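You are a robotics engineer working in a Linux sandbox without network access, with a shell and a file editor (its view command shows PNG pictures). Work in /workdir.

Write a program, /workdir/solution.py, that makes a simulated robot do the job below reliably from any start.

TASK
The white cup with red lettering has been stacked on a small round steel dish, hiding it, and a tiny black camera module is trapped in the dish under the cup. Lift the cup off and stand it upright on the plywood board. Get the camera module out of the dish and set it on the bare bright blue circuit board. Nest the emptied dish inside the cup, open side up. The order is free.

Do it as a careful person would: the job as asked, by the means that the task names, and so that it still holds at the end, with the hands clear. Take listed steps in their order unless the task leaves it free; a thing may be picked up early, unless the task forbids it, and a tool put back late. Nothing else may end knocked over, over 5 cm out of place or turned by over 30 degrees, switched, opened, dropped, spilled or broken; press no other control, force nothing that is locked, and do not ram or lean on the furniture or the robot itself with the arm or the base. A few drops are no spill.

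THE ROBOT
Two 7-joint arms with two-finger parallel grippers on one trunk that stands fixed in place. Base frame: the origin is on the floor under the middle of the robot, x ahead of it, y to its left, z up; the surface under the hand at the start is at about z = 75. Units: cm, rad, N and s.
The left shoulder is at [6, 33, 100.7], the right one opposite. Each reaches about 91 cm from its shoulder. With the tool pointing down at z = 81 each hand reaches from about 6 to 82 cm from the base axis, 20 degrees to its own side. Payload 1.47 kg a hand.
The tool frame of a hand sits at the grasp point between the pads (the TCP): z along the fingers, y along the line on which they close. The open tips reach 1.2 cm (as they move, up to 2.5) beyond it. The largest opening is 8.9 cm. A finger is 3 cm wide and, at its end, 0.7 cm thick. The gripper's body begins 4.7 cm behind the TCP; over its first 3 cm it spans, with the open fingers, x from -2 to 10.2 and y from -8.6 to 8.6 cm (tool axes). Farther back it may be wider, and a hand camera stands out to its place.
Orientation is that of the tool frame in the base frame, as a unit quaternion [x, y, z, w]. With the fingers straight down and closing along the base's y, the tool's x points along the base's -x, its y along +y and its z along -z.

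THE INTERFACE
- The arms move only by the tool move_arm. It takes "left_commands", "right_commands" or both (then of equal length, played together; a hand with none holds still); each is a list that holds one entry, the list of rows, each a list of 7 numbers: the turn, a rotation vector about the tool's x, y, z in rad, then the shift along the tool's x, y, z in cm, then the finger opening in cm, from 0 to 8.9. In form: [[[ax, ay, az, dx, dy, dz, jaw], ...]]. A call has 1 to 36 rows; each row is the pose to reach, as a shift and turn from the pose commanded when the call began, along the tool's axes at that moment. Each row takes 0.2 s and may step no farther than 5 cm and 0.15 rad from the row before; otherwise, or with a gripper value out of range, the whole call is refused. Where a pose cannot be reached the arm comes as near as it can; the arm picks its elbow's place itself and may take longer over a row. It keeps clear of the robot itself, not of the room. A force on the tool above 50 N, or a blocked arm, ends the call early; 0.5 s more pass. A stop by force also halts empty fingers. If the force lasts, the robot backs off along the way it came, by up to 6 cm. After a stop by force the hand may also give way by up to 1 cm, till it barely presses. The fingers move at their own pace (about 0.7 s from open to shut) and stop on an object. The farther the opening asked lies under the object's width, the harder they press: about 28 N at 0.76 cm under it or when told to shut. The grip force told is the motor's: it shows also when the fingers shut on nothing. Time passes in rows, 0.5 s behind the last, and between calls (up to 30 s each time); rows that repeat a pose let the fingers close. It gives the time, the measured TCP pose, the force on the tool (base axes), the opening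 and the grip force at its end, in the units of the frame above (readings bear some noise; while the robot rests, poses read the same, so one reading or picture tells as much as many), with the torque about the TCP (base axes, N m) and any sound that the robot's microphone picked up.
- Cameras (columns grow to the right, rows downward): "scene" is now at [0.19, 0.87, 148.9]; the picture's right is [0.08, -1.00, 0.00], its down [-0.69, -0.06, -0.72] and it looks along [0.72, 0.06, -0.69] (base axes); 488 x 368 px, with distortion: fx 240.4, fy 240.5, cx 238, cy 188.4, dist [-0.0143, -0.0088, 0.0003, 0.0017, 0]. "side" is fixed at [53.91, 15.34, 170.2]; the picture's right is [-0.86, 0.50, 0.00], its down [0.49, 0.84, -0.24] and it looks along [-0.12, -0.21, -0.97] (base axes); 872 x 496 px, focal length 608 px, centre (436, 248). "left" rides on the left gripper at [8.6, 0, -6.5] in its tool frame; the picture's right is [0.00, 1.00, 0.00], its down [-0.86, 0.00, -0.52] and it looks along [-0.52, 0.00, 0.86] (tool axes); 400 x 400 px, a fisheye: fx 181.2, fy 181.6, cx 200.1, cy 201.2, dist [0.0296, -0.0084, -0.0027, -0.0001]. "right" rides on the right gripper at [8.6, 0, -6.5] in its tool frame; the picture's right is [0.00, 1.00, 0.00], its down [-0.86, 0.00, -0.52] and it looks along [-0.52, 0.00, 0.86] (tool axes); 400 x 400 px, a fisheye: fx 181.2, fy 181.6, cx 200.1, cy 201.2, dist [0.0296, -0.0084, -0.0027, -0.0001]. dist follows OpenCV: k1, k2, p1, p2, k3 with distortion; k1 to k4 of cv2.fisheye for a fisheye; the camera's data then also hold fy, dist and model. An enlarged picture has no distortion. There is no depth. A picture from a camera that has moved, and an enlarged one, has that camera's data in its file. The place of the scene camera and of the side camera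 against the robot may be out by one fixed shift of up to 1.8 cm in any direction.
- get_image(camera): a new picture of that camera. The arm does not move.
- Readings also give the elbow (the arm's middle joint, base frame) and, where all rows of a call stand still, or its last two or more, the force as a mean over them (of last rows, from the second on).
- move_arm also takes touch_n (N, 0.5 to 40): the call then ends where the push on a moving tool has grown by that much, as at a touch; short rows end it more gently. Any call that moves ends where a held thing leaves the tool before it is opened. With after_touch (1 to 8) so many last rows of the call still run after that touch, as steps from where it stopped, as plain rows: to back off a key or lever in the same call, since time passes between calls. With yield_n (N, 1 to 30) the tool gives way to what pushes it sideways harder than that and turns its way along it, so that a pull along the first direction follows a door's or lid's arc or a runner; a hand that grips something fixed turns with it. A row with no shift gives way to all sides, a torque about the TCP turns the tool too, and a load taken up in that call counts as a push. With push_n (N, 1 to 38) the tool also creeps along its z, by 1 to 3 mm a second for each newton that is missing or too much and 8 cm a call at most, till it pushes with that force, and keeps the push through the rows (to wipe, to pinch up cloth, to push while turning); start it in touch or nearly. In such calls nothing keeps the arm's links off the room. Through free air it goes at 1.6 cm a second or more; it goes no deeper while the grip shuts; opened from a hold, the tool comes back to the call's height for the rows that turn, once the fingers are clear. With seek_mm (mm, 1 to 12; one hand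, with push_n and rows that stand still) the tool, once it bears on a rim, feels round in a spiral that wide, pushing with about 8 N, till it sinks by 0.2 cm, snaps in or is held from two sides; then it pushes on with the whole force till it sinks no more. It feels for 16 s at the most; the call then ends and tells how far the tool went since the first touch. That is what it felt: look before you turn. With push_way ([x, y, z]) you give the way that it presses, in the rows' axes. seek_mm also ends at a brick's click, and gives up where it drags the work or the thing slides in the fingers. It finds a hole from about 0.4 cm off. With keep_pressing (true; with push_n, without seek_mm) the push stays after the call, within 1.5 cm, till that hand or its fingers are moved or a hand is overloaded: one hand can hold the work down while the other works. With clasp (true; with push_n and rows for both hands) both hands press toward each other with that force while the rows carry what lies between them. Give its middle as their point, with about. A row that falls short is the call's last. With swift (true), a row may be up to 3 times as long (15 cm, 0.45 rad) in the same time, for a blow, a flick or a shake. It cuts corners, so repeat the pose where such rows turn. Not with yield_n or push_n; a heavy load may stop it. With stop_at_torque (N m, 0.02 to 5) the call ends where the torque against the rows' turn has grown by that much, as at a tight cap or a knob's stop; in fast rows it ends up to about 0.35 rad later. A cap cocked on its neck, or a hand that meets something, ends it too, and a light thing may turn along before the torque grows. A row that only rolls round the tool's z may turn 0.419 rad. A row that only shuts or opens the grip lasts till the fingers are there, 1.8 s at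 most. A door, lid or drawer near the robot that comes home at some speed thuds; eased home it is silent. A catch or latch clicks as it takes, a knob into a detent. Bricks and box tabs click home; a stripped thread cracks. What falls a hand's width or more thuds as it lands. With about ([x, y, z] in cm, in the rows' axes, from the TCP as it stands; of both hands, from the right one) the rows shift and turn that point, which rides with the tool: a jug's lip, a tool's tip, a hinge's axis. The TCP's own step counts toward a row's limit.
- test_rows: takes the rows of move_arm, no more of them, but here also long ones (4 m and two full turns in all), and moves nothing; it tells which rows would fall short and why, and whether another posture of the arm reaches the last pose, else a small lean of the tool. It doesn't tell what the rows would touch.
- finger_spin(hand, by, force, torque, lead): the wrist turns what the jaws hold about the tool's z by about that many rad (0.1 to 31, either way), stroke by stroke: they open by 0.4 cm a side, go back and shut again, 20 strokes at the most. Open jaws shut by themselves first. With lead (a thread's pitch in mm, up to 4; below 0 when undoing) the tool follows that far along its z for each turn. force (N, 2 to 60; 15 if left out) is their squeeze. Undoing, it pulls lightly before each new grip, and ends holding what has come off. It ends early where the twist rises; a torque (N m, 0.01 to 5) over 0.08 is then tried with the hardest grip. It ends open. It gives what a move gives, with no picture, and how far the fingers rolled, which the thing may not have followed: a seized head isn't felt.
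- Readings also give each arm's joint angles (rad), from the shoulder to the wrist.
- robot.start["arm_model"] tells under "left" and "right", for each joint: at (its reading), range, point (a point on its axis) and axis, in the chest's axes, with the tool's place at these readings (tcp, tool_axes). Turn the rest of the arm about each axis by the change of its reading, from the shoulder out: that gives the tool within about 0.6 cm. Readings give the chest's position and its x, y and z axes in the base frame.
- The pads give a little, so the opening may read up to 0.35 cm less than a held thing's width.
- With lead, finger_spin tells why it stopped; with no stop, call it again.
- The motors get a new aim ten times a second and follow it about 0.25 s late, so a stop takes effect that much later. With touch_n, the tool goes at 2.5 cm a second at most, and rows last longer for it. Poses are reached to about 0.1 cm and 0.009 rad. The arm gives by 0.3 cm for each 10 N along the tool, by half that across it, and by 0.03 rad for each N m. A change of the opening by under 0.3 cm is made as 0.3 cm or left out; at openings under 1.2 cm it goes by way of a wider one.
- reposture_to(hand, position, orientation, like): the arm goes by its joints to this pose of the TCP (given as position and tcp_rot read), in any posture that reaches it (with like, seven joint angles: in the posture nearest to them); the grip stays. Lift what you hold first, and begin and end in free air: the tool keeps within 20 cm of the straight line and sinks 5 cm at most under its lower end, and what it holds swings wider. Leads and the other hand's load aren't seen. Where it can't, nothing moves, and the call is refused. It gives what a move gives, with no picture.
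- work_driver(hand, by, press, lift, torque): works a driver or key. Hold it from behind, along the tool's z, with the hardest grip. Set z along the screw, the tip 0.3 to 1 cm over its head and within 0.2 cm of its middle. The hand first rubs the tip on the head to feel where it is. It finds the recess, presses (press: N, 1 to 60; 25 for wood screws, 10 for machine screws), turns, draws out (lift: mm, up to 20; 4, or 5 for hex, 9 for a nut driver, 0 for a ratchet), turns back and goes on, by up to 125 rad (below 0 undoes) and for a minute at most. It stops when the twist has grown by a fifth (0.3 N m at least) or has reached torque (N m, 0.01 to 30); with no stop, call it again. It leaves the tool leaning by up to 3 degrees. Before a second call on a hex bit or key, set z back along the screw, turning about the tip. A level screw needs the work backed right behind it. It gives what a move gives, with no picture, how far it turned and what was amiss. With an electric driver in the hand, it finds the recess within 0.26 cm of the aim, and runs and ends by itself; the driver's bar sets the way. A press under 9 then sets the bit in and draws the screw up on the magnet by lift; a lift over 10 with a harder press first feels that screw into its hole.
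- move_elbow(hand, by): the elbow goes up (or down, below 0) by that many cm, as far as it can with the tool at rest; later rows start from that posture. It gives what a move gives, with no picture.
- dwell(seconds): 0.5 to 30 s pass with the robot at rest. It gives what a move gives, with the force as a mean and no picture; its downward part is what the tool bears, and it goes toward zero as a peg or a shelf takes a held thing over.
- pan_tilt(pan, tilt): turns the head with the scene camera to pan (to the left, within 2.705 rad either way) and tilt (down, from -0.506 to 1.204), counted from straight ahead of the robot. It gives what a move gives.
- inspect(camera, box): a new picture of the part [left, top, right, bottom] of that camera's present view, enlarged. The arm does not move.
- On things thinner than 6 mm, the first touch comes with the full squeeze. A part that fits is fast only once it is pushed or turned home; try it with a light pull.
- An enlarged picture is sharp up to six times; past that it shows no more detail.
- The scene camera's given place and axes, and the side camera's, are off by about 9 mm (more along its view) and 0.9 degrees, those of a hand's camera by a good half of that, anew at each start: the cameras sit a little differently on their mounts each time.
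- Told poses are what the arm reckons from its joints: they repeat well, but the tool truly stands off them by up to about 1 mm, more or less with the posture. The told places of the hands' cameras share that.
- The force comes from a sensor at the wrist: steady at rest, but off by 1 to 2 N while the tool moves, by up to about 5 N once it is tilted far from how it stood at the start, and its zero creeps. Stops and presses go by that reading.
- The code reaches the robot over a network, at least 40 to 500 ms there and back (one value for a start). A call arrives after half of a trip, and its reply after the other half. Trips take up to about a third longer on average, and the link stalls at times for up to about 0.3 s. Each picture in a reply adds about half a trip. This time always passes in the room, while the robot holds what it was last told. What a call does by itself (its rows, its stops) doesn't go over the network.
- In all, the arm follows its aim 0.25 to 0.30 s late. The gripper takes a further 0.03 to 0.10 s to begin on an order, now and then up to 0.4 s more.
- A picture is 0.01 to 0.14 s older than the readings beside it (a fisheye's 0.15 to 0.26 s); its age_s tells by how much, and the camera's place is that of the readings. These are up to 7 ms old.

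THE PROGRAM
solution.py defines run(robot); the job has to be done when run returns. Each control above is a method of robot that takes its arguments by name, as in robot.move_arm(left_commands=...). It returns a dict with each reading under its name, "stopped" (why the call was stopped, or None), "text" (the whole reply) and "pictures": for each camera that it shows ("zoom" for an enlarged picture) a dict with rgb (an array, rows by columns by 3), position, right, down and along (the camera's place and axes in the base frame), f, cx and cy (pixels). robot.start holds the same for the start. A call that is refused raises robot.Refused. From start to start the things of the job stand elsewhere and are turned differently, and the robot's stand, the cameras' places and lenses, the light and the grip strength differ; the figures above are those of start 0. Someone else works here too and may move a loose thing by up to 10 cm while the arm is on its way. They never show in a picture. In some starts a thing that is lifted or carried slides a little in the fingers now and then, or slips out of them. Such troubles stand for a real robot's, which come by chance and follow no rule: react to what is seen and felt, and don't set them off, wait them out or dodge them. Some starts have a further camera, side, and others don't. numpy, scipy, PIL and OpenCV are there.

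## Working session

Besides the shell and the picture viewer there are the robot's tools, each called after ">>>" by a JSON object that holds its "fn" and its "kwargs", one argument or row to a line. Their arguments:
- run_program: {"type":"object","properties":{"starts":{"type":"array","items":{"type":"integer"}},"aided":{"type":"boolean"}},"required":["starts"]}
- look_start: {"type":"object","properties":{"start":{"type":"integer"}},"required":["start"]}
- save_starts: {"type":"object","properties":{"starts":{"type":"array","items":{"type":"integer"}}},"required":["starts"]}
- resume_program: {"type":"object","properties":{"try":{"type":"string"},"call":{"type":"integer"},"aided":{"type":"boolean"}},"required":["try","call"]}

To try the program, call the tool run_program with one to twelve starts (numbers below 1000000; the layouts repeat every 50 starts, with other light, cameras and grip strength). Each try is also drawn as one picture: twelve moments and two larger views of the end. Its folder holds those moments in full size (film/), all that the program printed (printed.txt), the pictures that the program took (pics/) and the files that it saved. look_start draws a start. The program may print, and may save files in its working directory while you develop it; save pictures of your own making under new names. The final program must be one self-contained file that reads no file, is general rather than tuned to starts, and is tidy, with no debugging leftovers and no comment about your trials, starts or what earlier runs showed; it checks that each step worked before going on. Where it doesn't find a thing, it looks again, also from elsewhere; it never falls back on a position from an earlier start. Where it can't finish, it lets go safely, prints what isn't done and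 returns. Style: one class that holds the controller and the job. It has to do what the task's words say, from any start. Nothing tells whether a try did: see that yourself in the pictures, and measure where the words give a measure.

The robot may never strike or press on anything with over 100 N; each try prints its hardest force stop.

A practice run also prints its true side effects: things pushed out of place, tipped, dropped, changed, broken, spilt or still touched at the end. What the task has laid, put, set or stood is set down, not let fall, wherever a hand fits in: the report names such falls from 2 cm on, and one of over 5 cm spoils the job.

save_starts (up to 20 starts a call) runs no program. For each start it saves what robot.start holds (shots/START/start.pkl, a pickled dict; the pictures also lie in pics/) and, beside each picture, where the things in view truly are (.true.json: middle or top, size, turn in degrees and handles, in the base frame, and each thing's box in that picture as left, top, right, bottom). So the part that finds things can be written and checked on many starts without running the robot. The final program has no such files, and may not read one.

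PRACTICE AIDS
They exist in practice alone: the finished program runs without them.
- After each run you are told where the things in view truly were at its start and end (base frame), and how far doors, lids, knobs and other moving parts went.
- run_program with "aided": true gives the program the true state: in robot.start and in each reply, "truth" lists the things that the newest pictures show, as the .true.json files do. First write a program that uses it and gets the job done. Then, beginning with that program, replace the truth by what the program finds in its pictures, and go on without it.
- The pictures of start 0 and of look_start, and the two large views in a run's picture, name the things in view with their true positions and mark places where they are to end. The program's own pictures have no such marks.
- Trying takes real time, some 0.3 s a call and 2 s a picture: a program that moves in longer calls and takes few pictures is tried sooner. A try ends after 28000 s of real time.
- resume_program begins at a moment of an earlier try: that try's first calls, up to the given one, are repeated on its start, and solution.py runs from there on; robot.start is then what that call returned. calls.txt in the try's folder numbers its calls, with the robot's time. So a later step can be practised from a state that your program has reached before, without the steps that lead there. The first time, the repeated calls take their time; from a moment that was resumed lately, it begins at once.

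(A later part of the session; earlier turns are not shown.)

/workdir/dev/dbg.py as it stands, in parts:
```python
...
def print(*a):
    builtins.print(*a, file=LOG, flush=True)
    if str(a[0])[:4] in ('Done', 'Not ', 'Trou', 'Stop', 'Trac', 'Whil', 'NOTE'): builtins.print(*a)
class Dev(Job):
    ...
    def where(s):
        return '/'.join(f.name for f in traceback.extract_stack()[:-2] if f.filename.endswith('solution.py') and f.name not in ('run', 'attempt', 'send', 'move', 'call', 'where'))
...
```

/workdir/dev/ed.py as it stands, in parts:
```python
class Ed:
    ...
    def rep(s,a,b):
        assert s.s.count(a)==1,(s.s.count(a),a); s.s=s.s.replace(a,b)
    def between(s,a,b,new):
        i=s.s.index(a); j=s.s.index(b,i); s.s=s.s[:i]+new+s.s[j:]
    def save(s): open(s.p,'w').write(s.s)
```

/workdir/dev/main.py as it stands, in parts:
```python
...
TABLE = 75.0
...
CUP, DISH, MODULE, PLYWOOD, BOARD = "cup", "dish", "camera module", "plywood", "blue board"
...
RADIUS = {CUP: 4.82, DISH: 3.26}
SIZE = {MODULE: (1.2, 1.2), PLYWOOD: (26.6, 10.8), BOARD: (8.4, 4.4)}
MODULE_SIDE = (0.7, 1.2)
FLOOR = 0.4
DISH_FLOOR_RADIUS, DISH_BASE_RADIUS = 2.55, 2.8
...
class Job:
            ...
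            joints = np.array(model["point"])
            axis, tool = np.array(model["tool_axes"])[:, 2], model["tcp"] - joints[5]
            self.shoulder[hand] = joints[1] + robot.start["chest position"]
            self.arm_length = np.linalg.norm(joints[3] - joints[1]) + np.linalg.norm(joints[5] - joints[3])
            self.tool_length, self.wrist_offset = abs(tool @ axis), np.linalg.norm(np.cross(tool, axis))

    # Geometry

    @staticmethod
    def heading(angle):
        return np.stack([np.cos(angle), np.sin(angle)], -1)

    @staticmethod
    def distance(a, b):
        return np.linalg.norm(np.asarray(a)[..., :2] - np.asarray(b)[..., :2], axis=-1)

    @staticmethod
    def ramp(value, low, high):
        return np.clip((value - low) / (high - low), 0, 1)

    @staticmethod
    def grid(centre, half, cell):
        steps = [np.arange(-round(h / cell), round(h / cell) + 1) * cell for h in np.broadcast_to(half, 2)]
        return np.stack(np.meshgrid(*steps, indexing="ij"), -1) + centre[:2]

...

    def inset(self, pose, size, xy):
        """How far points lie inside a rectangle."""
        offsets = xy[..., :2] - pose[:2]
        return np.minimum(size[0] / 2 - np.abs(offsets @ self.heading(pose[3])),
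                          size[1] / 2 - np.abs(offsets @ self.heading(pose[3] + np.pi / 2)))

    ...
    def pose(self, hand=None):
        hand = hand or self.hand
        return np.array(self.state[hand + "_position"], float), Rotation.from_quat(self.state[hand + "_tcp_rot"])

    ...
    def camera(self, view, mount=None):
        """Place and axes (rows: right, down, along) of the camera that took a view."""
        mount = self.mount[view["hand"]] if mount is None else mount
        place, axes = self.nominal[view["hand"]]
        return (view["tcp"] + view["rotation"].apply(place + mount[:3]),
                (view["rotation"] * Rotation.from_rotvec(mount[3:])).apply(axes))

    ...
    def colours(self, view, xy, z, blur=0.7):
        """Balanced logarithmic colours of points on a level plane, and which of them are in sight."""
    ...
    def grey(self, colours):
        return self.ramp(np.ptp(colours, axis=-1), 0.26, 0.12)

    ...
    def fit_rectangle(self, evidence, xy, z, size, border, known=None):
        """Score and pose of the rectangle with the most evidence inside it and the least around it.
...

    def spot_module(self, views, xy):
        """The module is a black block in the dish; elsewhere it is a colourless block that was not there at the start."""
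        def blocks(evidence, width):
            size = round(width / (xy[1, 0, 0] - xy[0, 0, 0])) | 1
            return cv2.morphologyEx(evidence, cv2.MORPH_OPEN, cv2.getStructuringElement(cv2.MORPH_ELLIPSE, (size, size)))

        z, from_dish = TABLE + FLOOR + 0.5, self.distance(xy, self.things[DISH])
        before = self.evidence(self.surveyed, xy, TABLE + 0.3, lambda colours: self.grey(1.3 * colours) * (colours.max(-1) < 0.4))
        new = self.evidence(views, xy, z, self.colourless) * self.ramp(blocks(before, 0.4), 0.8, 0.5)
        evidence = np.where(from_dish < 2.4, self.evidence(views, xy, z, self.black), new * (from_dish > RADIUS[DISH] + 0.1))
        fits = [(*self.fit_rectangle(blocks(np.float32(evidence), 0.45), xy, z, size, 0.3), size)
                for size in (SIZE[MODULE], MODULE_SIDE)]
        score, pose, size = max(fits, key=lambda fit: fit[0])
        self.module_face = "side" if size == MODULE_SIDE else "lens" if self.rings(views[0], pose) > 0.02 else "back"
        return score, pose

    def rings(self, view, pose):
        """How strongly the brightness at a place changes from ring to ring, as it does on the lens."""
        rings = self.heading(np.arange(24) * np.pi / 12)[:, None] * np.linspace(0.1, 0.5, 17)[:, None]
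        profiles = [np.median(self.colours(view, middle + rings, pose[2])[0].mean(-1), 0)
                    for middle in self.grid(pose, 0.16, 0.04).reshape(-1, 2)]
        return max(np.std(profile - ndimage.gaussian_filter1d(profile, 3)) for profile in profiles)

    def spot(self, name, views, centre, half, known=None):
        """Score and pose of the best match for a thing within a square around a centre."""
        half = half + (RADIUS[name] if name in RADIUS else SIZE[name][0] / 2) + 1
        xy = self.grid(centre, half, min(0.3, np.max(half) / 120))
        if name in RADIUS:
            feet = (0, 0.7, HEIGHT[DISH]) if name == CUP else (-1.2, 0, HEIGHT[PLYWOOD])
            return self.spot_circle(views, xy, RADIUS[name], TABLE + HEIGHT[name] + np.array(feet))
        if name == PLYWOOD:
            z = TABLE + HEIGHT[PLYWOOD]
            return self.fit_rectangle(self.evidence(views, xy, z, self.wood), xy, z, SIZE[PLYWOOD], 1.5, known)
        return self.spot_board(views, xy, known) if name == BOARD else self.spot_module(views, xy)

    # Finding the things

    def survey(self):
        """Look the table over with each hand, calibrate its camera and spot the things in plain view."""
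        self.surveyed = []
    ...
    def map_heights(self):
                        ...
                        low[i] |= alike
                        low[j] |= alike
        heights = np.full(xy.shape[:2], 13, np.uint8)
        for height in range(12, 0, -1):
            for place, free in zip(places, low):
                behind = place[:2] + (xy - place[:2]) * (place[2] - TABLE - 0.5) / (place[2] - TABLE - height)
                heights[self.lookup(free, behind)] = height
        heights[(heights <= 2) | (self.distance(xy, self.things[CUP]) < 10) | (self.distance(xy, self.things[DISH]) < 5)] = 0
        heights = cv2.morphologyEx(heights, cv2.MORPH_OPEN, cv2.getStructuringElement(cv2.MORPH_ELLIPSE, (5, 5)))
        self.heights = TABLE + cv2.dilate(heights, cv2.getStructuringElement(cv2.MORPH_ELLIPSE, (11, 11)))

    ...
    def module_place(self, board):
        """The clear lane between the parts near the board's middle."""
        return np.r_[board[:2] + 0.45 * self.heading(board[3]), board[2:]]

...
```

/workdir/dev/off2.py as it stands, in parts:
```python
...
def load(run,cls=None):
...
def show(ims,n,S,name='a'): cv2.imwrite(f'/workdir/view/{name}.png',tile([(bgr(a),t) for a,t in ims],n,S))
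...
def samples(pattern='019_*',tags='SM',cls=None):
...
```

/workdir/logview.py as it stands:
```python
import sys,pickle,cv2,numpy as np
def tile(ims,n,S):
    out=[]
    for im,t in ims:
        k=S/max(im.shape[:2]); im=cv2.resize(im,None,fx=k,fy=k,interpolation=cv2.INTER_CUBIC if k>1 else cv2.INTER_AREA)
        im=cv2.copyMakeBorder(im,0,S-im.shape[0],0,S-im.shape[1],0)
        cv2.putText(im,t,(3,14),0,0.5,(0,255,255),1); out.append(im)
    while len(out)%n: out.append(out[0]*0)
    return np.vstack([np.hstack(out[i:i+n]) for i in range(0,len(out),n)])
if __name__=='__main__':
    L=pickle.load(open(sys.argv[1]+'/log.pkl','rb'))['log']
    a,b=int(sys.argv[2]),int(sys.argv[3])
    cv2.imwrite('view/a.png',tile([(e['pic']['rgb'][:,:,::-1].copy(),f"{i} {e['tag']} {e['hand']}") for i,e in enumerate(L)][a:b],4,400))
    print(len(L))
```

```bash
cd /workdir && cat dev/dbg.py dev/res.py dev/x1.py dev/x2.py dev/off2.py dev/ed.py; cat t12.py t13.py; ls; ls runs 2>/dev/null | tail -50
```

```text
import pickle, time, traceback, sys
np.set_printoptions(precision=2, suppress=True, linewidth=200)
import builtins
LOG = open('log.txt', 'w')
def print(*a):
    builtins.print(*a, file=LOG, flush=True)
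    if str(a[0])[:4] in ('Done', 'Not ', 'Trou', 'Stop', 'Trac', 'Whil', 'NOTE'): builtins.print(*a)
class Dev(Job):
    drops = ()
    def send(s, rows, **o):
        if s.load:
            s.load['calls'] = s.load.get('calls', 0) + 1
            if s.drops and s.drops[0] == (s.load['name'], s.load['calls']):
                s.drops = s.drops[1:]; k = max(1, len(rows) // 2); wide = s.opening() + 1.0
                rr = [[float(v) for v in r] + [0 if i < k else wide] for i, r in enumerate(rows[:k + 3])]
                print('NOTE drop', s.load['name'], s.where())
                s.call('move_arm', **{s.hand + '_commands': [rr]})
                s.call('move_arm', **{s.hand + '_commands': [[[0, 0, 0, 0, 0, -2.5, wide]] * 2]})
                rows, o = [np.zeros(6)] * 2, {}
        return super().send(rows, **o)
    def __init__(s, robot):
        s.truth = {}; s.log = []; s.n = 0
        super().__init__(robot); s.note(robot.start)
    def note(s, r):
        for x in r.get('truth') or []:
            o = s.truth.get(x['name'])
            if o and np.linalg.norm(np.subtract(o['centre'], x['centre'])) > 0.6: print('      truth', x['name'], o['centre'], '->', x['centre'], x.get('tilt'), x.get('yaw'))
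            s.truth[x['name']] = x
    def where(s):
        return '/'.join(f.name for f in traceback.extract_stack()[:-2] if f.filename.endswith('solution.py') and f.name not in ('run', 'attempt', 'send', 'move', 'call', 'where'))
    def call(s, control, **a):
        r = super().call(control, **a); s.note(r); s.n += 1; h = s.hand
        if control in ('move_arm', 'reposture_to'):
            q = r[h + '_joint angles']; st = r['stopped'] or ''
            print(f"{s.n} t={r['time_s']} {s.where()} {h[0]} {r[h+'_position']} q={q[0]:.1f},{q[2]:.1f},{q[6]:.1f} F={r[h+'_ft_force']} op={r[h+'_opening']} {'TOUCH' if 'as much as was asked' in st else st[:90]}")
        return r
    def view(s, picture):
        v = super().view(picture)
        if picture is not s.robot.start['pictures'].get(s.hand):
            s.log.append(dict(tag=s.where(), n=s.n, hand=s.hand, pic=picture, pose=(s.state[s.hand + '_position'], s.state[s.hand + '_tcp_rot']), opening=s.opening(), truth=dict(s.truth), things={k: x.copy() for k, x in s.things.items()}))
        return v
    def spot(s, name, *a):
        r = super().spot(name, *a); print(f'   SPOT {s.where()} {name} {r[0]:.2f} {r[1]} #{len(s.log)-1}'); return r
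    def fit_circle(s, *a):
        r = super().fit_circle(*a); print(f'   CIRCLE {s.where()} {r[0]:.2f} {r[1]} #{len(s.log)-1}'); return r
    def calibrate(s, views):
        super().calibrate(views); print('   MOUNT', s.mount[s.hand])
    def map_heights(s):
        t = time.process_time(); super().map_heights(); s.maps = getattr(s, 'maps', []) + [np.uint8(s.heights)]; print('   MAP %.1f s' % (time.process_time() - t))
def make(robot): return Dev(robot)
def job(s): s.run()
def run(robot):
    s = make(robot)
    try: job(s)
    except Exception: print(traceback.format_exc())
    pickle.dump(dict(nominal=s.nominal, mount=s.mount, white=s.white, log=s.log, maps=getattr(s, 'maps', [])), open('log.pkl', 'wb'))

class Proxy:
    def __init__(s, robot, start): s._r = robot; s.start = start
    def __getattr__(s, k): return getattr(s._r, k)
def resumed(robot, run, index, hand):
    d = pickle.load(open(f'/workdir/runs/{run}/log.pkl', 'rb')); start = pickle.load(open('/workdir/shots/0/start.pkl', 'rb'))
    for h in SIDE: start['pictures'][h] = [e for e in d['log'] if e['hand'] == h][0]['pic']
    s = Dev(Proxy(robot, start)); s.nominal, s.mount, s.white = d['nominal'], d['mount'], d['white']
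    for e in d['log'][:8]:
        s.hand = h = e['hand']; s.state = {h + '_position': e['pose'][0], h + '_tcp_rot': e['pose'][1], h + '_opening': e['opening']}
        s.surveyed.append(Job.view(s, e['pic']))
    s.state = dict(robot.start); s.hand = hand; s.things = {k: x.copy() for k, x in d['log'][index]['things'].items()}
    s.jaw = {h: float(max(0, round(s.state[h + '_opening'], 1))) for h in SIDE}
    return s
def make(robot): return resumed(robot, '016_start708', 18, 'left')
def job(s):
    s.drops = [(MODULE, 2)] * 5
    print(s.attempt(s.set_module, s.check_module))
    print('NOTE', s.truth['camera module'])
def job(s):
    rng = np.random.default_rng(int(abs(s.state['right_position'][0]) * 1000))
    s.survey(); s.attempt(s.stand_cup, s.check_cup)
    s.take('right'); s.jaw['right'] = 2.2; s.locate(DISH); s.map_heights(); D = s.things[DISH].copy()
    def true():
        t = s.truth['camera module']; return np.r_[t['centre'][:2], t['foot_top_z'][1], np.radians(t['yaw'])], t
    for k in range(9):
        try:
            m, t = true(); s.things[MODULE] = m
            for off in (rng.uniform(-5, 5, 2), rng.uniform(-5, 5, 2), np.zeros(2)):
                place = m + np.r_[off, 0, 0]; s.hover(place)
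                s.zoom(place, 8); s.log[-1].update(tag='S', place=place)
            m, t = true(); s.things[MODULE] = m
            s.zoom(m, 2.6); s.log[-1].update(tag='M', place=m)
            print('NOTE', t['centre'], t['tilt']) if t['tilt'] > 5 else None
            grasp, yaw, lean = s.module_grasp(m, t['foot_top_z'][0], 0)
            s.travel(grasp + [0, 0, 2.2], yaw, lean); s.lower(grasp, 0.6, 2); s.move(s.pose()[0] + [0, 0, 0.1])
            s.grip(MODULE, (0.55, 1.8), s.disc(m, 0.9, 75))
            while True:
                p = D[:2] + rng.uniform([-12, -14], [22, 22])
                if s.distance(p, D) > 6 and s.distance(p, s.things[CUP]) > 16 and s.height_at(s.grid(p, 6, 1).reshape(-1, 2)).max() < 80: break
            s.travel(np.r_[p, 77.5 + rng.choice([1.5, 2.5, 4, 7])], s.yaw_at(p, rng.uniform(2, 4)), rng.uniform(-0.3, 0.3, 2))
            s.release(2.2); s.rise(); s.look()
        except RuntimeError as e:
            print('Trouble', e); s.let_go(); s.look()
import sys,pickle,glob,numpy as np,cv2,os,importlib
sys.path.insert(0,'/workdir'); sys.path.insert(0,'/workdir/dev')
from scipy.spatial.transform import Rotation
from logview import tile
import main
from main import *
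np.set_printoptions(precision=2, suppress=True, linewidth=200)
def load(run,cls=None):
    cls=cls or main.Job
    if not run.startswith('/'): run=sorted(glob.glob('/workdir/runs/'+run))[-1]
    d=pickle.load(open(run+'/log.pkl','rb')); s=cls.__new__(cls)
    s.nominal,s.mount,s.white=d['nominal'],d['mount'],d['white']
    s.state={}; s.load=None; s.looks=[]; s.area=s.grid(*WORK_AREA,0.3); s.things={}
    V=[]
    for e in d['log']:
        s.hand=h=e['hand']; s.state={h+'_position':e['pose'][0],h+'_tcp_rot':e['pose'][1],h+'_opening':e['opening']}
        v=s.view(e['pic']); v.update(tag=e['tag'],things=e['things'],truth=e['truth'],n=e['n']); V.append(v)
    s.surveyed=[v for v in V if v['tag'].startswith('survey')][-8:]
    return s,V
def u8(a): return np.clip(a,0,255).astype(np.uint8)
def bgr(a):
    a=u8(a); a=np.dstack([a]*3) if a.ndim==2 else a[:,:,::-1]
    return np.ascontiguousarray(a[::-1,::-1])
def show(ims,n,S,name='a'): cv2.imwrite(f'/workdir/view/{name}.png',tile([(bgr(a),t) for a,t in ims],n,S))
def raw(ims,n,S,name='a'): cv2.imwrite(f'/workdir/view/{name}.png',tile([(u8(a)[:,:,::-1].copy(),t) for a,t in ims],n,S))
def samples(pattern='019_*',tags='SM',cls=None):
    for r in sorted(glob.glob('/workdir/runs/'+pattern)):
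        s,V=load(r,cls); L=pickle.load(open(r+'/log.pkl','rb'))['log']; seen=[]
        for v,e in zip(V,L):
            if v['tag'] in tuple(tags):
                t=v['truth']['camera module']; c=np.array(t['centre'])
                n=sum(1 for x,g in seen if s.distance(x,c)<0.4 and g==v['tag'])
                if n<(4 if v['tag']=='S' else 1):
                    seen.append((c,v['tag'])); s.things=v['things']; yield r[-3:],s,v,e['place'],t
class Ed:
    def __init__(s,p='/workdir/dev/main.py'): s.p=p; s.s=open(p).read()
    def rep(s,a,b):
        assert s.s.count(a)==1,(s.s.count(a),a); s.s=s.s.replace(a,b)
    def between(s,a,b,new):
        i=s.s.index(a); j=s.s.index(b,i); s.s=s.s[:i]+new+s.s[j:]
    def save(s): open(s.p,'w').write(s.s)
import sys; sys.path.insert(0,'dev')
from off2 import *
pat=sys.argv[1] if len(sys.argv)>1 else '019_*'
line=''
for r,s,v,place,t in samples(pat):
    c=np.array(t['centre']); S=v['tag']=='S'
    sc,p=s.spot(MODULE,[v],place,5 if S else 1.5); d=s.distance(p,c)
    line+=' %.2f%s'%(sc,'' if d<0.6 else '!')
    if not S:
        print(r,t['tilt'],line,'| d=%.2f'%d,'ang %d'%((np.degrees(p[3])-t['yaw']+45)%90-45),s.module_face,'%.3f'%s.rings(v,p)); line=''
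import sys; sys.path.insert(0,'dev')
from off2 import *
for r in sorted(glob.glob('/workdir/runs/'+(sys.argv[1] if len(sys.argv)>1 else '01[56]_*'))):
    s,V=load(r); out=[]
    for i,v in enumerate(V):
        s.things=v['things']
        if v['tag']=='check_module/zoom': c=s.module_place(v['things'][BOARD]); k='B'
        elif v['tag']=='set_module/locate/measure/zoom' and V[i-1]['tag']=='set_module/locate/sight/zoom': c=v['things'][MODULE]; k='D'
        else: continue
        sc,p=s.spot(MODULE,[v],c,1.5); out.append('%s%d %.2f d%.1f %s %.3f'%(k,i,sc,s.distance(p,c),s.module_face,s.rings(v,p)))
    print(r[-3:],' | '.join(out[:4]))
dev
geo.py
geo2.py
logview.py
lst.py
mo.py
mont.py
orth.py
pics
prof.py
runs
shots
solution.py
start0
t1.py
t10.py
t11.py
t12.py
t13.py
t2.py
t3.py
t4.py
t5.py
t6.py
t7.py
t8.py
t9.py
t_cal.py
view
004_start0
005_start0
006_start0
007_start0
008_start0
009_start0
010_start1
010_start20
011_start1
011_start20
012_start102
012_start154
012_start208
012_start260
012_start322
012_start374
012_start429
012_start480
012_start533
012_start584
012_start641
012_start695
013_start154
014_start154
015_start154
016_start102
016_start374
016_start704
016_start708
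016_start710
016_start720
016_start730
016_start733
016_start734
016_start739
016_start741
016_start747
017_start102
018_start708
019_start801
019_start809
019_start813
019_start826
019_start837
019_start845
```

```bash
cd /workdir && sed -i "s/v\['tag'\].startswith('survey')/'survey' in v['tag']/" dev/off2.py && time python t12.py
```

```text
801 0  0.89 0.86 0.88 0.00! | d=7.73 ang 0 back 0.000
801 172  0.77 0.75 0.76 0.77 | d=0.13 ang -1 back 0.005
809 0  0.76 0.83 0.83 0.89 0.07! | d=5.99 ang -45 side 0.110
809 180  0.56 0.57 0.58 0.00! | d=28.41 ang 21 back 0.000
809 38  0.75 0.73 0.77 0.81 | d=0.08 ang -4 lens 0.074
809 180  0.74 0.71 0.71 0.83 | d=0.10 ang 2 back 0.005
813 0  0.73 0.69 0.78 0.86 0.00! | d=16.95 ang 0 back 0.000
813 0  0.72 0.72 0.71 0.79 | d=0.08 ang 1 lens 0.069
813 0  0.69 0.73 0.70 0.80 | d=0.09 ang 1 lens 0.064
826 0  0.58 0.88 0.73 0.88 0.00! | d=10.90 ang 0 back 0.000
826 90  0.55 0.51 0.53 0.75 | d=0.15 ang -14 side 0.027
837 0  0.52 0.81 0.87 0.88 0.00! | d=22.59 ang 0 back 0.000
837 0  0.72 0.72 0.73 0.00! | d=18.48 ang -16 back 0.000
837 180  0.72 0.70 0.71 0.00! | d=29.02 ang -13 back 0.000
837 90  0.69 0.59 0.55 0.00! | d=32.84 ang 32 back 0.000
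837 180  0.62 0.62 0.61 0.00! | d=21.83 ang -11 back 0.000
837 180  0.71 0.71 0.70 0.00! | d=8.73 ang 21 back 0.000
837 180  0.72 0.71 0.71 0.83 | d=0.08 ang 1 back 0.006
845 0  0.71 0.85 0.73 0.89 0.00! | d=9.73 ang 0 back 0.000
845 0  0.78 0.76 0.77 0.79 | d=0.11 ang 0 lens 0.065
real	0m34.335s
user	0m34.289s
sys	0m0.228s
```

```bash
cd /workdir && python - <<'E'
s=open('t12.py').read()
s=s.replace("sc,p=s.spot(MODULE,[v],place,5 if S else 1.5)","sc,p=s.spot(MODULE,[v],place if S else c+0.2,5 if S else 1.5)")
open('t12.py','w').write(s)
s=open('t13.py').read()
s=s.replace("v['tag']=='check_module/zoom'","v['tag'].endswith('check_module/zoom')").replace("v['tag']=='set_module/locate/measure/zoom' and V[i-1]['tag']=='set_module/locate/sight/zoom'","v['tag'].endswith('set_module/locate/measure/zoom') and V[i-1]['tag'].endswith('set_module/locate/sight/zoom')")
open('t13.py','w').write(s)
E
python t12.py; python t13.py
```

```text
801 0  0.89 0.86 0.88 0.84 | d=0.19 ang 0 lens 0.089
801 172  0.77 0.75 0.76 0.77 | d=0.11 ang 5 back 0.004
809 0  0.76 0.83 0.83 0.89 0.80 | d=0.08 ang 0 lens 0.088
809 180  0.56 0.57 0.58 0.62 | d=0.07 ang 6 back 0.005
809 38  0.75 0.73 0.77 0.81 | d=0.09 ang -4 lens 0.070
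809 180  0.74 0.71 0.71 0.83 | d=0.11 ang 2 back 0.006
813 0  0.73 0.69 0.78 0.86 0.93 | d=0.13 ang 0 lens 0.065
813 0  0.72 0.72 0.71 0.79 | d=0.10 ang 1 lens 0.067
813 0  0.69 0.73 0.70 0.79 | d=0.11 ang 1 lens 0.071
826 0  0.58 0.88 0.73 0.88 0.93 | d=0.13 ang 0 lens 0.087
826 90  0.55 0.51 0.53 0.75 | d=0.15 ang -14 side 0.028
837 0  0.52 0.81 0.87 0.88 0.86 | d=0.12 ang 0 lens 0.093
837 0  0.72 0.72 0.73 0.84 | d=0.07 ang -10 lens 0.101
837 180  0.72 0.70 0.71 0.79 | d=0.10 ang 2 back 0.006
837 90  0.69 0.59 0.55 0.75 | d=0.11 ang -1 side 0.079
837 180  0.62 0.62 0.61 0.70 | d=0.07 ang 1 back 0.006
837 180  0.71 0.71 0.70 0.76 | d=0.10 ang 6 back 0.011
837 180  0.72 0.71 0.71 0.83 | d=0.08 ang 1 back 0.006
845 0  0.71 0.85 0.73 0.89 0.93 | d=0.05 ang 0 lens 0.064
845 0  0.78 0.76 0.77 0.79 | d=0.09 ang 0 lens 0.070
154 D23 0.91 d0.1 lens 0.082 | B28 0.76 d0.3 lens 0.123 | B46 0.78 d0.3 lens 0.127
102 D23 0.92 d0.0 lens 0.079 | B28 0.69 d0.1 side 0.097 | B97 0.70 d0.1 side 0.083
374 D25 0.92 d0.1 lens 0.093 | B32 0.72 d0.1 lens 0.086 | B53 0.73 d0.1 lens 0.087
704 D25 0.92 d0.1 lens 0.078 | B30 0.72 d0.1 lens 0.076 | B63 0.76 d0.1 lens 0.082
708 D23 0.91 d0.0 lens 0.100 | B28 0.79 d0.2 lens 0.089 | B46 0.78 d0.1 lens 0.088
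710 D75 0.88 d0.1 lens 0.089
720 
730 D23 0.88 d0.1 lens 0.093 | B30 0.53 d1.8 side 0.014 | B53 0.53 d1.8 side 0.015
733 D25 0.88 d0.1 lens 0.088 | B30 0.75 d0.2 lens 0.091 | B48 0.75 d0.2 lens 0.088
734 
739 D28 0.89 d0.1 lens 0.101 | B35 0.45 d1.8 side 0.025 | B60 0.44 d1.8 side 0.020
741 D75 0.87 d0.1 lens 0.072 | B80 0.63 d0.2 lens 0.108 | B163 0.63 d0.2 lens 0.105
747 
```

```bash
cd /workdir && cat > t14.py <<'E'
import sys; sys.path.insert(0,'dev')
from off2 import *
ims=[]
def plan(s,v,c,z,half=2.0):
    xy=s.grid(c,half,0.02); col,seen=s.colours(v,xy,z); return np.clip(np.exp(col)*170,0,255)
for r,s,v,place,t in samples('019_*','M'):
    c=np.array(t['centre'])
    if t['tilt'] in (90,38,172): ims.append((plan(s,v,c,75.9),f"{r} {t['tilt']}"))
for r,i in (('016_start102',28),('016_start730',30),('016_start739',35),('016_start741',80),('016_start374',32),('016_start704',30),('016_start733',30),('016_start708',28)):
    s,V=load(r); v=V[i]; s.things=v['things']; c=s.module_place(v['things'][BOARD]); ims.append((plan(s,v,c,75.9,2.6),r[-3:]))
show(ims,4,300)
E
python t14.py
```

```text
(no output)
```

View /workdir/view/a.png

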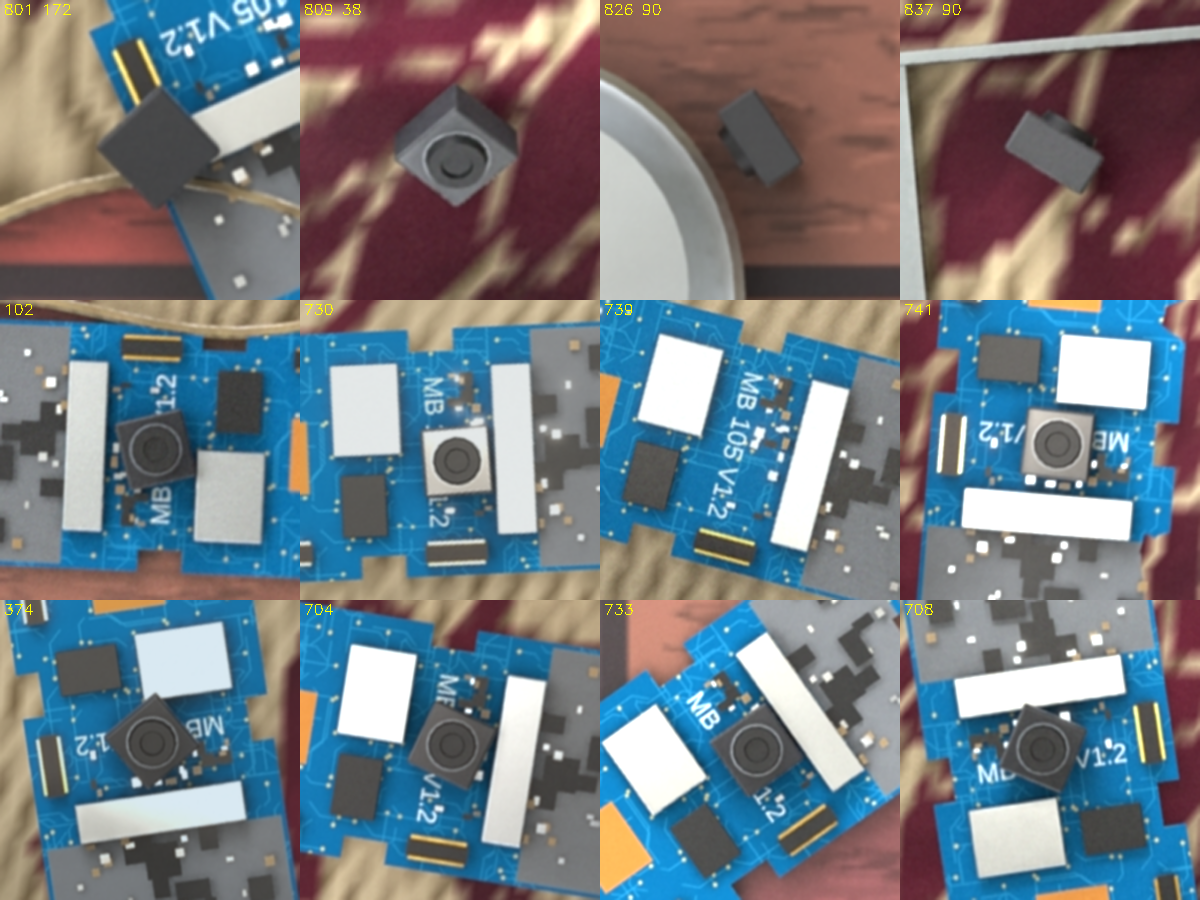

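```bash
cd /workdir && cat > e_a.py <<'E'
import sys; sys.path.insert(0,'dev')
from ed import Ed
e=Ed()
e.between('    def spot_module(self, views, xy):','    def spot(self, name',
'''    def spot_module(self, views, xy):
        """The module is a black block in the dish; elsewhere it is a colourless block that was not there at the start.

        When it lies on its side, its direction is that of its lens.
        """
        def blocks(evidence, width):
            size = round(width / (xy[1, 0, 0] - xy[0, 0, 0])) | 1
            return cv2.morphologyEx(np.float32(evidence), cv2.MORPH_OPEN, self.round_brush(size))

        z, board, from_dish = TABLE + FLOOR + 0.5, self.things[BOARD], self.distance(xy, self.things[DISH])
        before = self.evidence(self.surveyed, xy, TABLE + 0.3, lambda c: self.grey(1.3 * c) * (c.max(-1) < 0.4))
        new = self.evidence(views, xy, z, self.colourless) * self.ramp(blocks(before, 0.4), 0.8, 0.5)
        chips = (self.inset(board, SIZE[BOARD], xy) > 0) & (self.inset(self.lane(board), LANE, xy) < 0)
        evidence = blocks(np.where(from_dish < 2.4, self.evidence(views, xy, z, self.black),
                                   new * ~chips * (from_dish > RADIUS[DISH] + 0.1)), 0.45)
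        (score, pose), (side_score, side) = (self.fit_rectangle(evidence, xy, z, size, 0.3)
                                             for size in (SIZE[MODULE], MODULE_SIDE))
        self.module_face = "lens" if self.lens_at(views[0], pose, 0.2) else "back" if score > side_score else "side"
        if self.module_face != "side":
            return max(score, side_score), pose
        weights = evidence * (self.inset(side, SIZE[MODULE], xy) > 0) + 1e-9
        ahead, aside = ((xy - side[:2]) @ self.heading(side[3] + turn) for turn in (0, np.pi / 2))
        side[3] += np.pi * (np.cov(ahead.ravel(), np.abs(aside.ravel()), aweights=weights.ravel())[0, 1] > 0)
        return side_score, side

    def rings(self, view, pose, half):
        rays = self.heading(np.arange(24) * np.pi / 12)[:, None] * np.linspace(0.1, 0.5, 17)[:, None]
        xy = self.grid(pose, half, 0.04).reshape(-1, 1, 1, 2) + rays
        light = self.colours(view, xy.reshape(-1, 17, 2), pose[2])[0].mean(-1).reshape(xy.shape[:3])
        detail = light - ndimage.gaussian_filter1d(light, 3)
        shared = np.median(detail, 1, keepdims=True)
        shared /= np.linalg.norm(shared, axis=-1, keepdims=True) + 1e-9
        return np.percentile(np.sum(detail * shared, -1), 20, axis=1).max()

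    def lens_at(self, view, pose, half):
        """Is there a spot near a place from which every way out crosses the same light and dark rings?"""
        return self.rings(view, pose, half) > 0.1

''')
e.rep('MODULE_SIDE = (0.7, 1.2)\n','MODULE_SIDE, LANE = (0.7, 1.2), (2.2, 5.0)\n')
e.rep('''    def inset(self, pose, size, xy):''','''    @staticmethod
    def round_brush(size):
        return cv2.getStructuringElement(cv2.MORPH_ELLIPSE, (size, size))

    def inset(self, pose, size, xy):''')
e.rep('cv2.getStructuringElement(cv2.MORPH_ELLIPSE, (5, 5))','self.round_brush(5)')
e.rep('cv2.getStructuringElement(cv2.MORPH_ELLIPSE, (11, 11))','self.round_brush(11)')
e.s=e.s.replace('module_place','lane')
e.save()
E
python e_a.py; sed -i 's/s.rings(v,p)/s.rings(v,p,0.2)/; s/module_place/lane/' t12.py t13.py t14.py
cat > t15.py <<'E'
import sys; sys.path.insert(0,'dev')
from off2 import *
import time
for r in sorted(glob.glob('/workdir/runs/01[56]_*')):
    s,V=load(r); out=[]
    for i,v in enumerate(V):
        s.things=v['things']
        if v['tag'].endswith('check_module/zoom'): k='ON'
        elif v['tag'].endswith('set_module/locate/measure/zoom') and V[i-1]['tag'].endswith('sight/look') and V[i+1]['things'].get(BOARD) is not None and s.distance(s.camera(v)[0],V[i+1]['things'][BOARD])<12 and (V[i+1]['things'][BOARD]!=v['things'][BOARD]).any(): k='bare'; s.things=V[i+1]['things']
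        else: continue
        c=s.lane(s.things[BOARD]); c[2]=75.9; t=time.time()
        out.append('%s%d %.3f'%(k,i,s.rings(v,c,0.6))); t=time.time()-t
    print(r[-3:],' | '.join(out[:5]),'%.2f'%t)
E
python t12.py; python t13.py; python t15.py
```

```text
801 0  0.89 0.86 0.88 0.84 | d=0.19 ang 0 lens 0.306
801 172  0.48 0.47 0.37 0.55 | d=0.20 ang 2 side 0.009
809 0  0.44 0.83 0.83 0.89 0.80 | d=0.08 ang 0 lens 0.285
809 180  0.56 0.57 0.58 0.62 | d=0.07 ang 6 back 0.010
809 38  0.75 0.73 0.77 0.81 | d=0.09 ang -4 lens 0.235
809 180  0.74 0.71 0.71 0.83 | d=0.11 ang 2 back 0.009
813 0  0.73 0.69 0.78 0.86 0.93 | d=0.13 ang 0 lens 0.232
813 0  0.72 0.72 0.71 0.79 | d=0.10 ang 1 lens 0.266
813 0  0.69 0.73 0.70 0.79 | d=0.11 ang 1 lens 0.281
826 0  0.58 0.88 0.73 0.88 0.93 | d=0.13 ang 0 lens 0.309
826 90  0.55 0.51 0.53 0.75 | d=0.15 ang -14 side 0.033
837 0  0.52 0.81 0.87 0.88 0.86 | d=0.12 ang 0 lens 0.229
837 0  0.72 0.72 0.73 0.84 | d=0.07 ang -10 lens 0.391
837 180  0.72 0.70 0.71 0.79 | d=0.10 ang 2 back 0.007
837 90  0.69 0.59 0.55 0.75 | d=0.11 ang -1 side 0.060
837 180  0.62 0.62 0.61 0.70 | d=0.07 ang 1 back 0.006
837 180  0.71 0.71 0.70 0.76 | d=0.10 ang 6 back 0.006
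837 180  0.72 0.71 0.71 0.83 | d=0.08 ang 1 back 0.006
845 0  0.71 0.85 0.73 0.89 0.93 | d=0.05 ang 0 lens 0.245
845 0  0.78 0.76 0.77 0.79 | d=0.09 ang 0 lens 0.175
154 D23 0.91 d0.1 lens 0.246 | B28 0.76 d0.3 lens 0.472 | B46 0.78 d0.3 lens 0.458
102 D23 0.92 d0.0 lens 0.290 | B28 0.69 d0.1 lens 0.231 | B97 0.70 d0.1 lens 0.232
374 D25 0.92 d0.1 lens 0.315 | B32 0.72 d0.1 lens 0.260 | B53 0.73 d0.1 lens 0.301
704 D25 0.92 d0.1 lens 0.259 | B30 0.72 d0.1 lens 0.257 | B63 0.76 d0.1 lens 0.320
708 D23 0.91 d0.0 lens 0.374 | B28 0.79 d0.2 lens 0.240 | B46 0.78 d0.1 lens 0.287
710 D75 0.88 d0.1 lens 0.320
720 
730 D23 0.88 d0.1 lens 0.375 | B30 0.45 d0.3 lens 0.585 | B53 0.44 d0.3 lens 0.558
733 D25 0.88 d0.1 lens 0.272 | B30 0.75 d0.2 lens 0.250 | B48 0.75 d0.2 lens 0.200
734 
739 D28 0.89 d0.1 lens 0.387 | B35 0.00 d4.4 side 0.065 | B60 0.00 d4.4 side 0.067
741 D75 0.87 d0.1 lens 0.240 | B80 0.63 d0.2 lens 0.411 | B163 0.63 d0.2 lens 0.389
747 
154 bare19 0.295 | ON28 0.470 | ON46 0.454 0.05
102 bare19 0.360 | ON28 0.297 | ON97 0.335 0.04
374 bare21 0.212 | ON32 0.313 | ON53 0.245 0.05
704 bare21 0.357 | ON30 0.352 | ON63 0.204 0.04
708 bare19 0.310 | ON28 0.290 | ON46 0.307 0.04
710 bare71 0.206 0.04
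720  0.04
730 bare19 0.155 | ON30 0.601 | ON53 0.510 0.04
733 bare21 0.320 | ON30 0.363 | ON48 0.366 0.04
734  0.04
739 bare24 0.213 | ON35 0.223 | ON60 0.286 0.03
741 bare71 0.383 | ON80 0.355 | ON163 0.387 0.03
747  0.03
```

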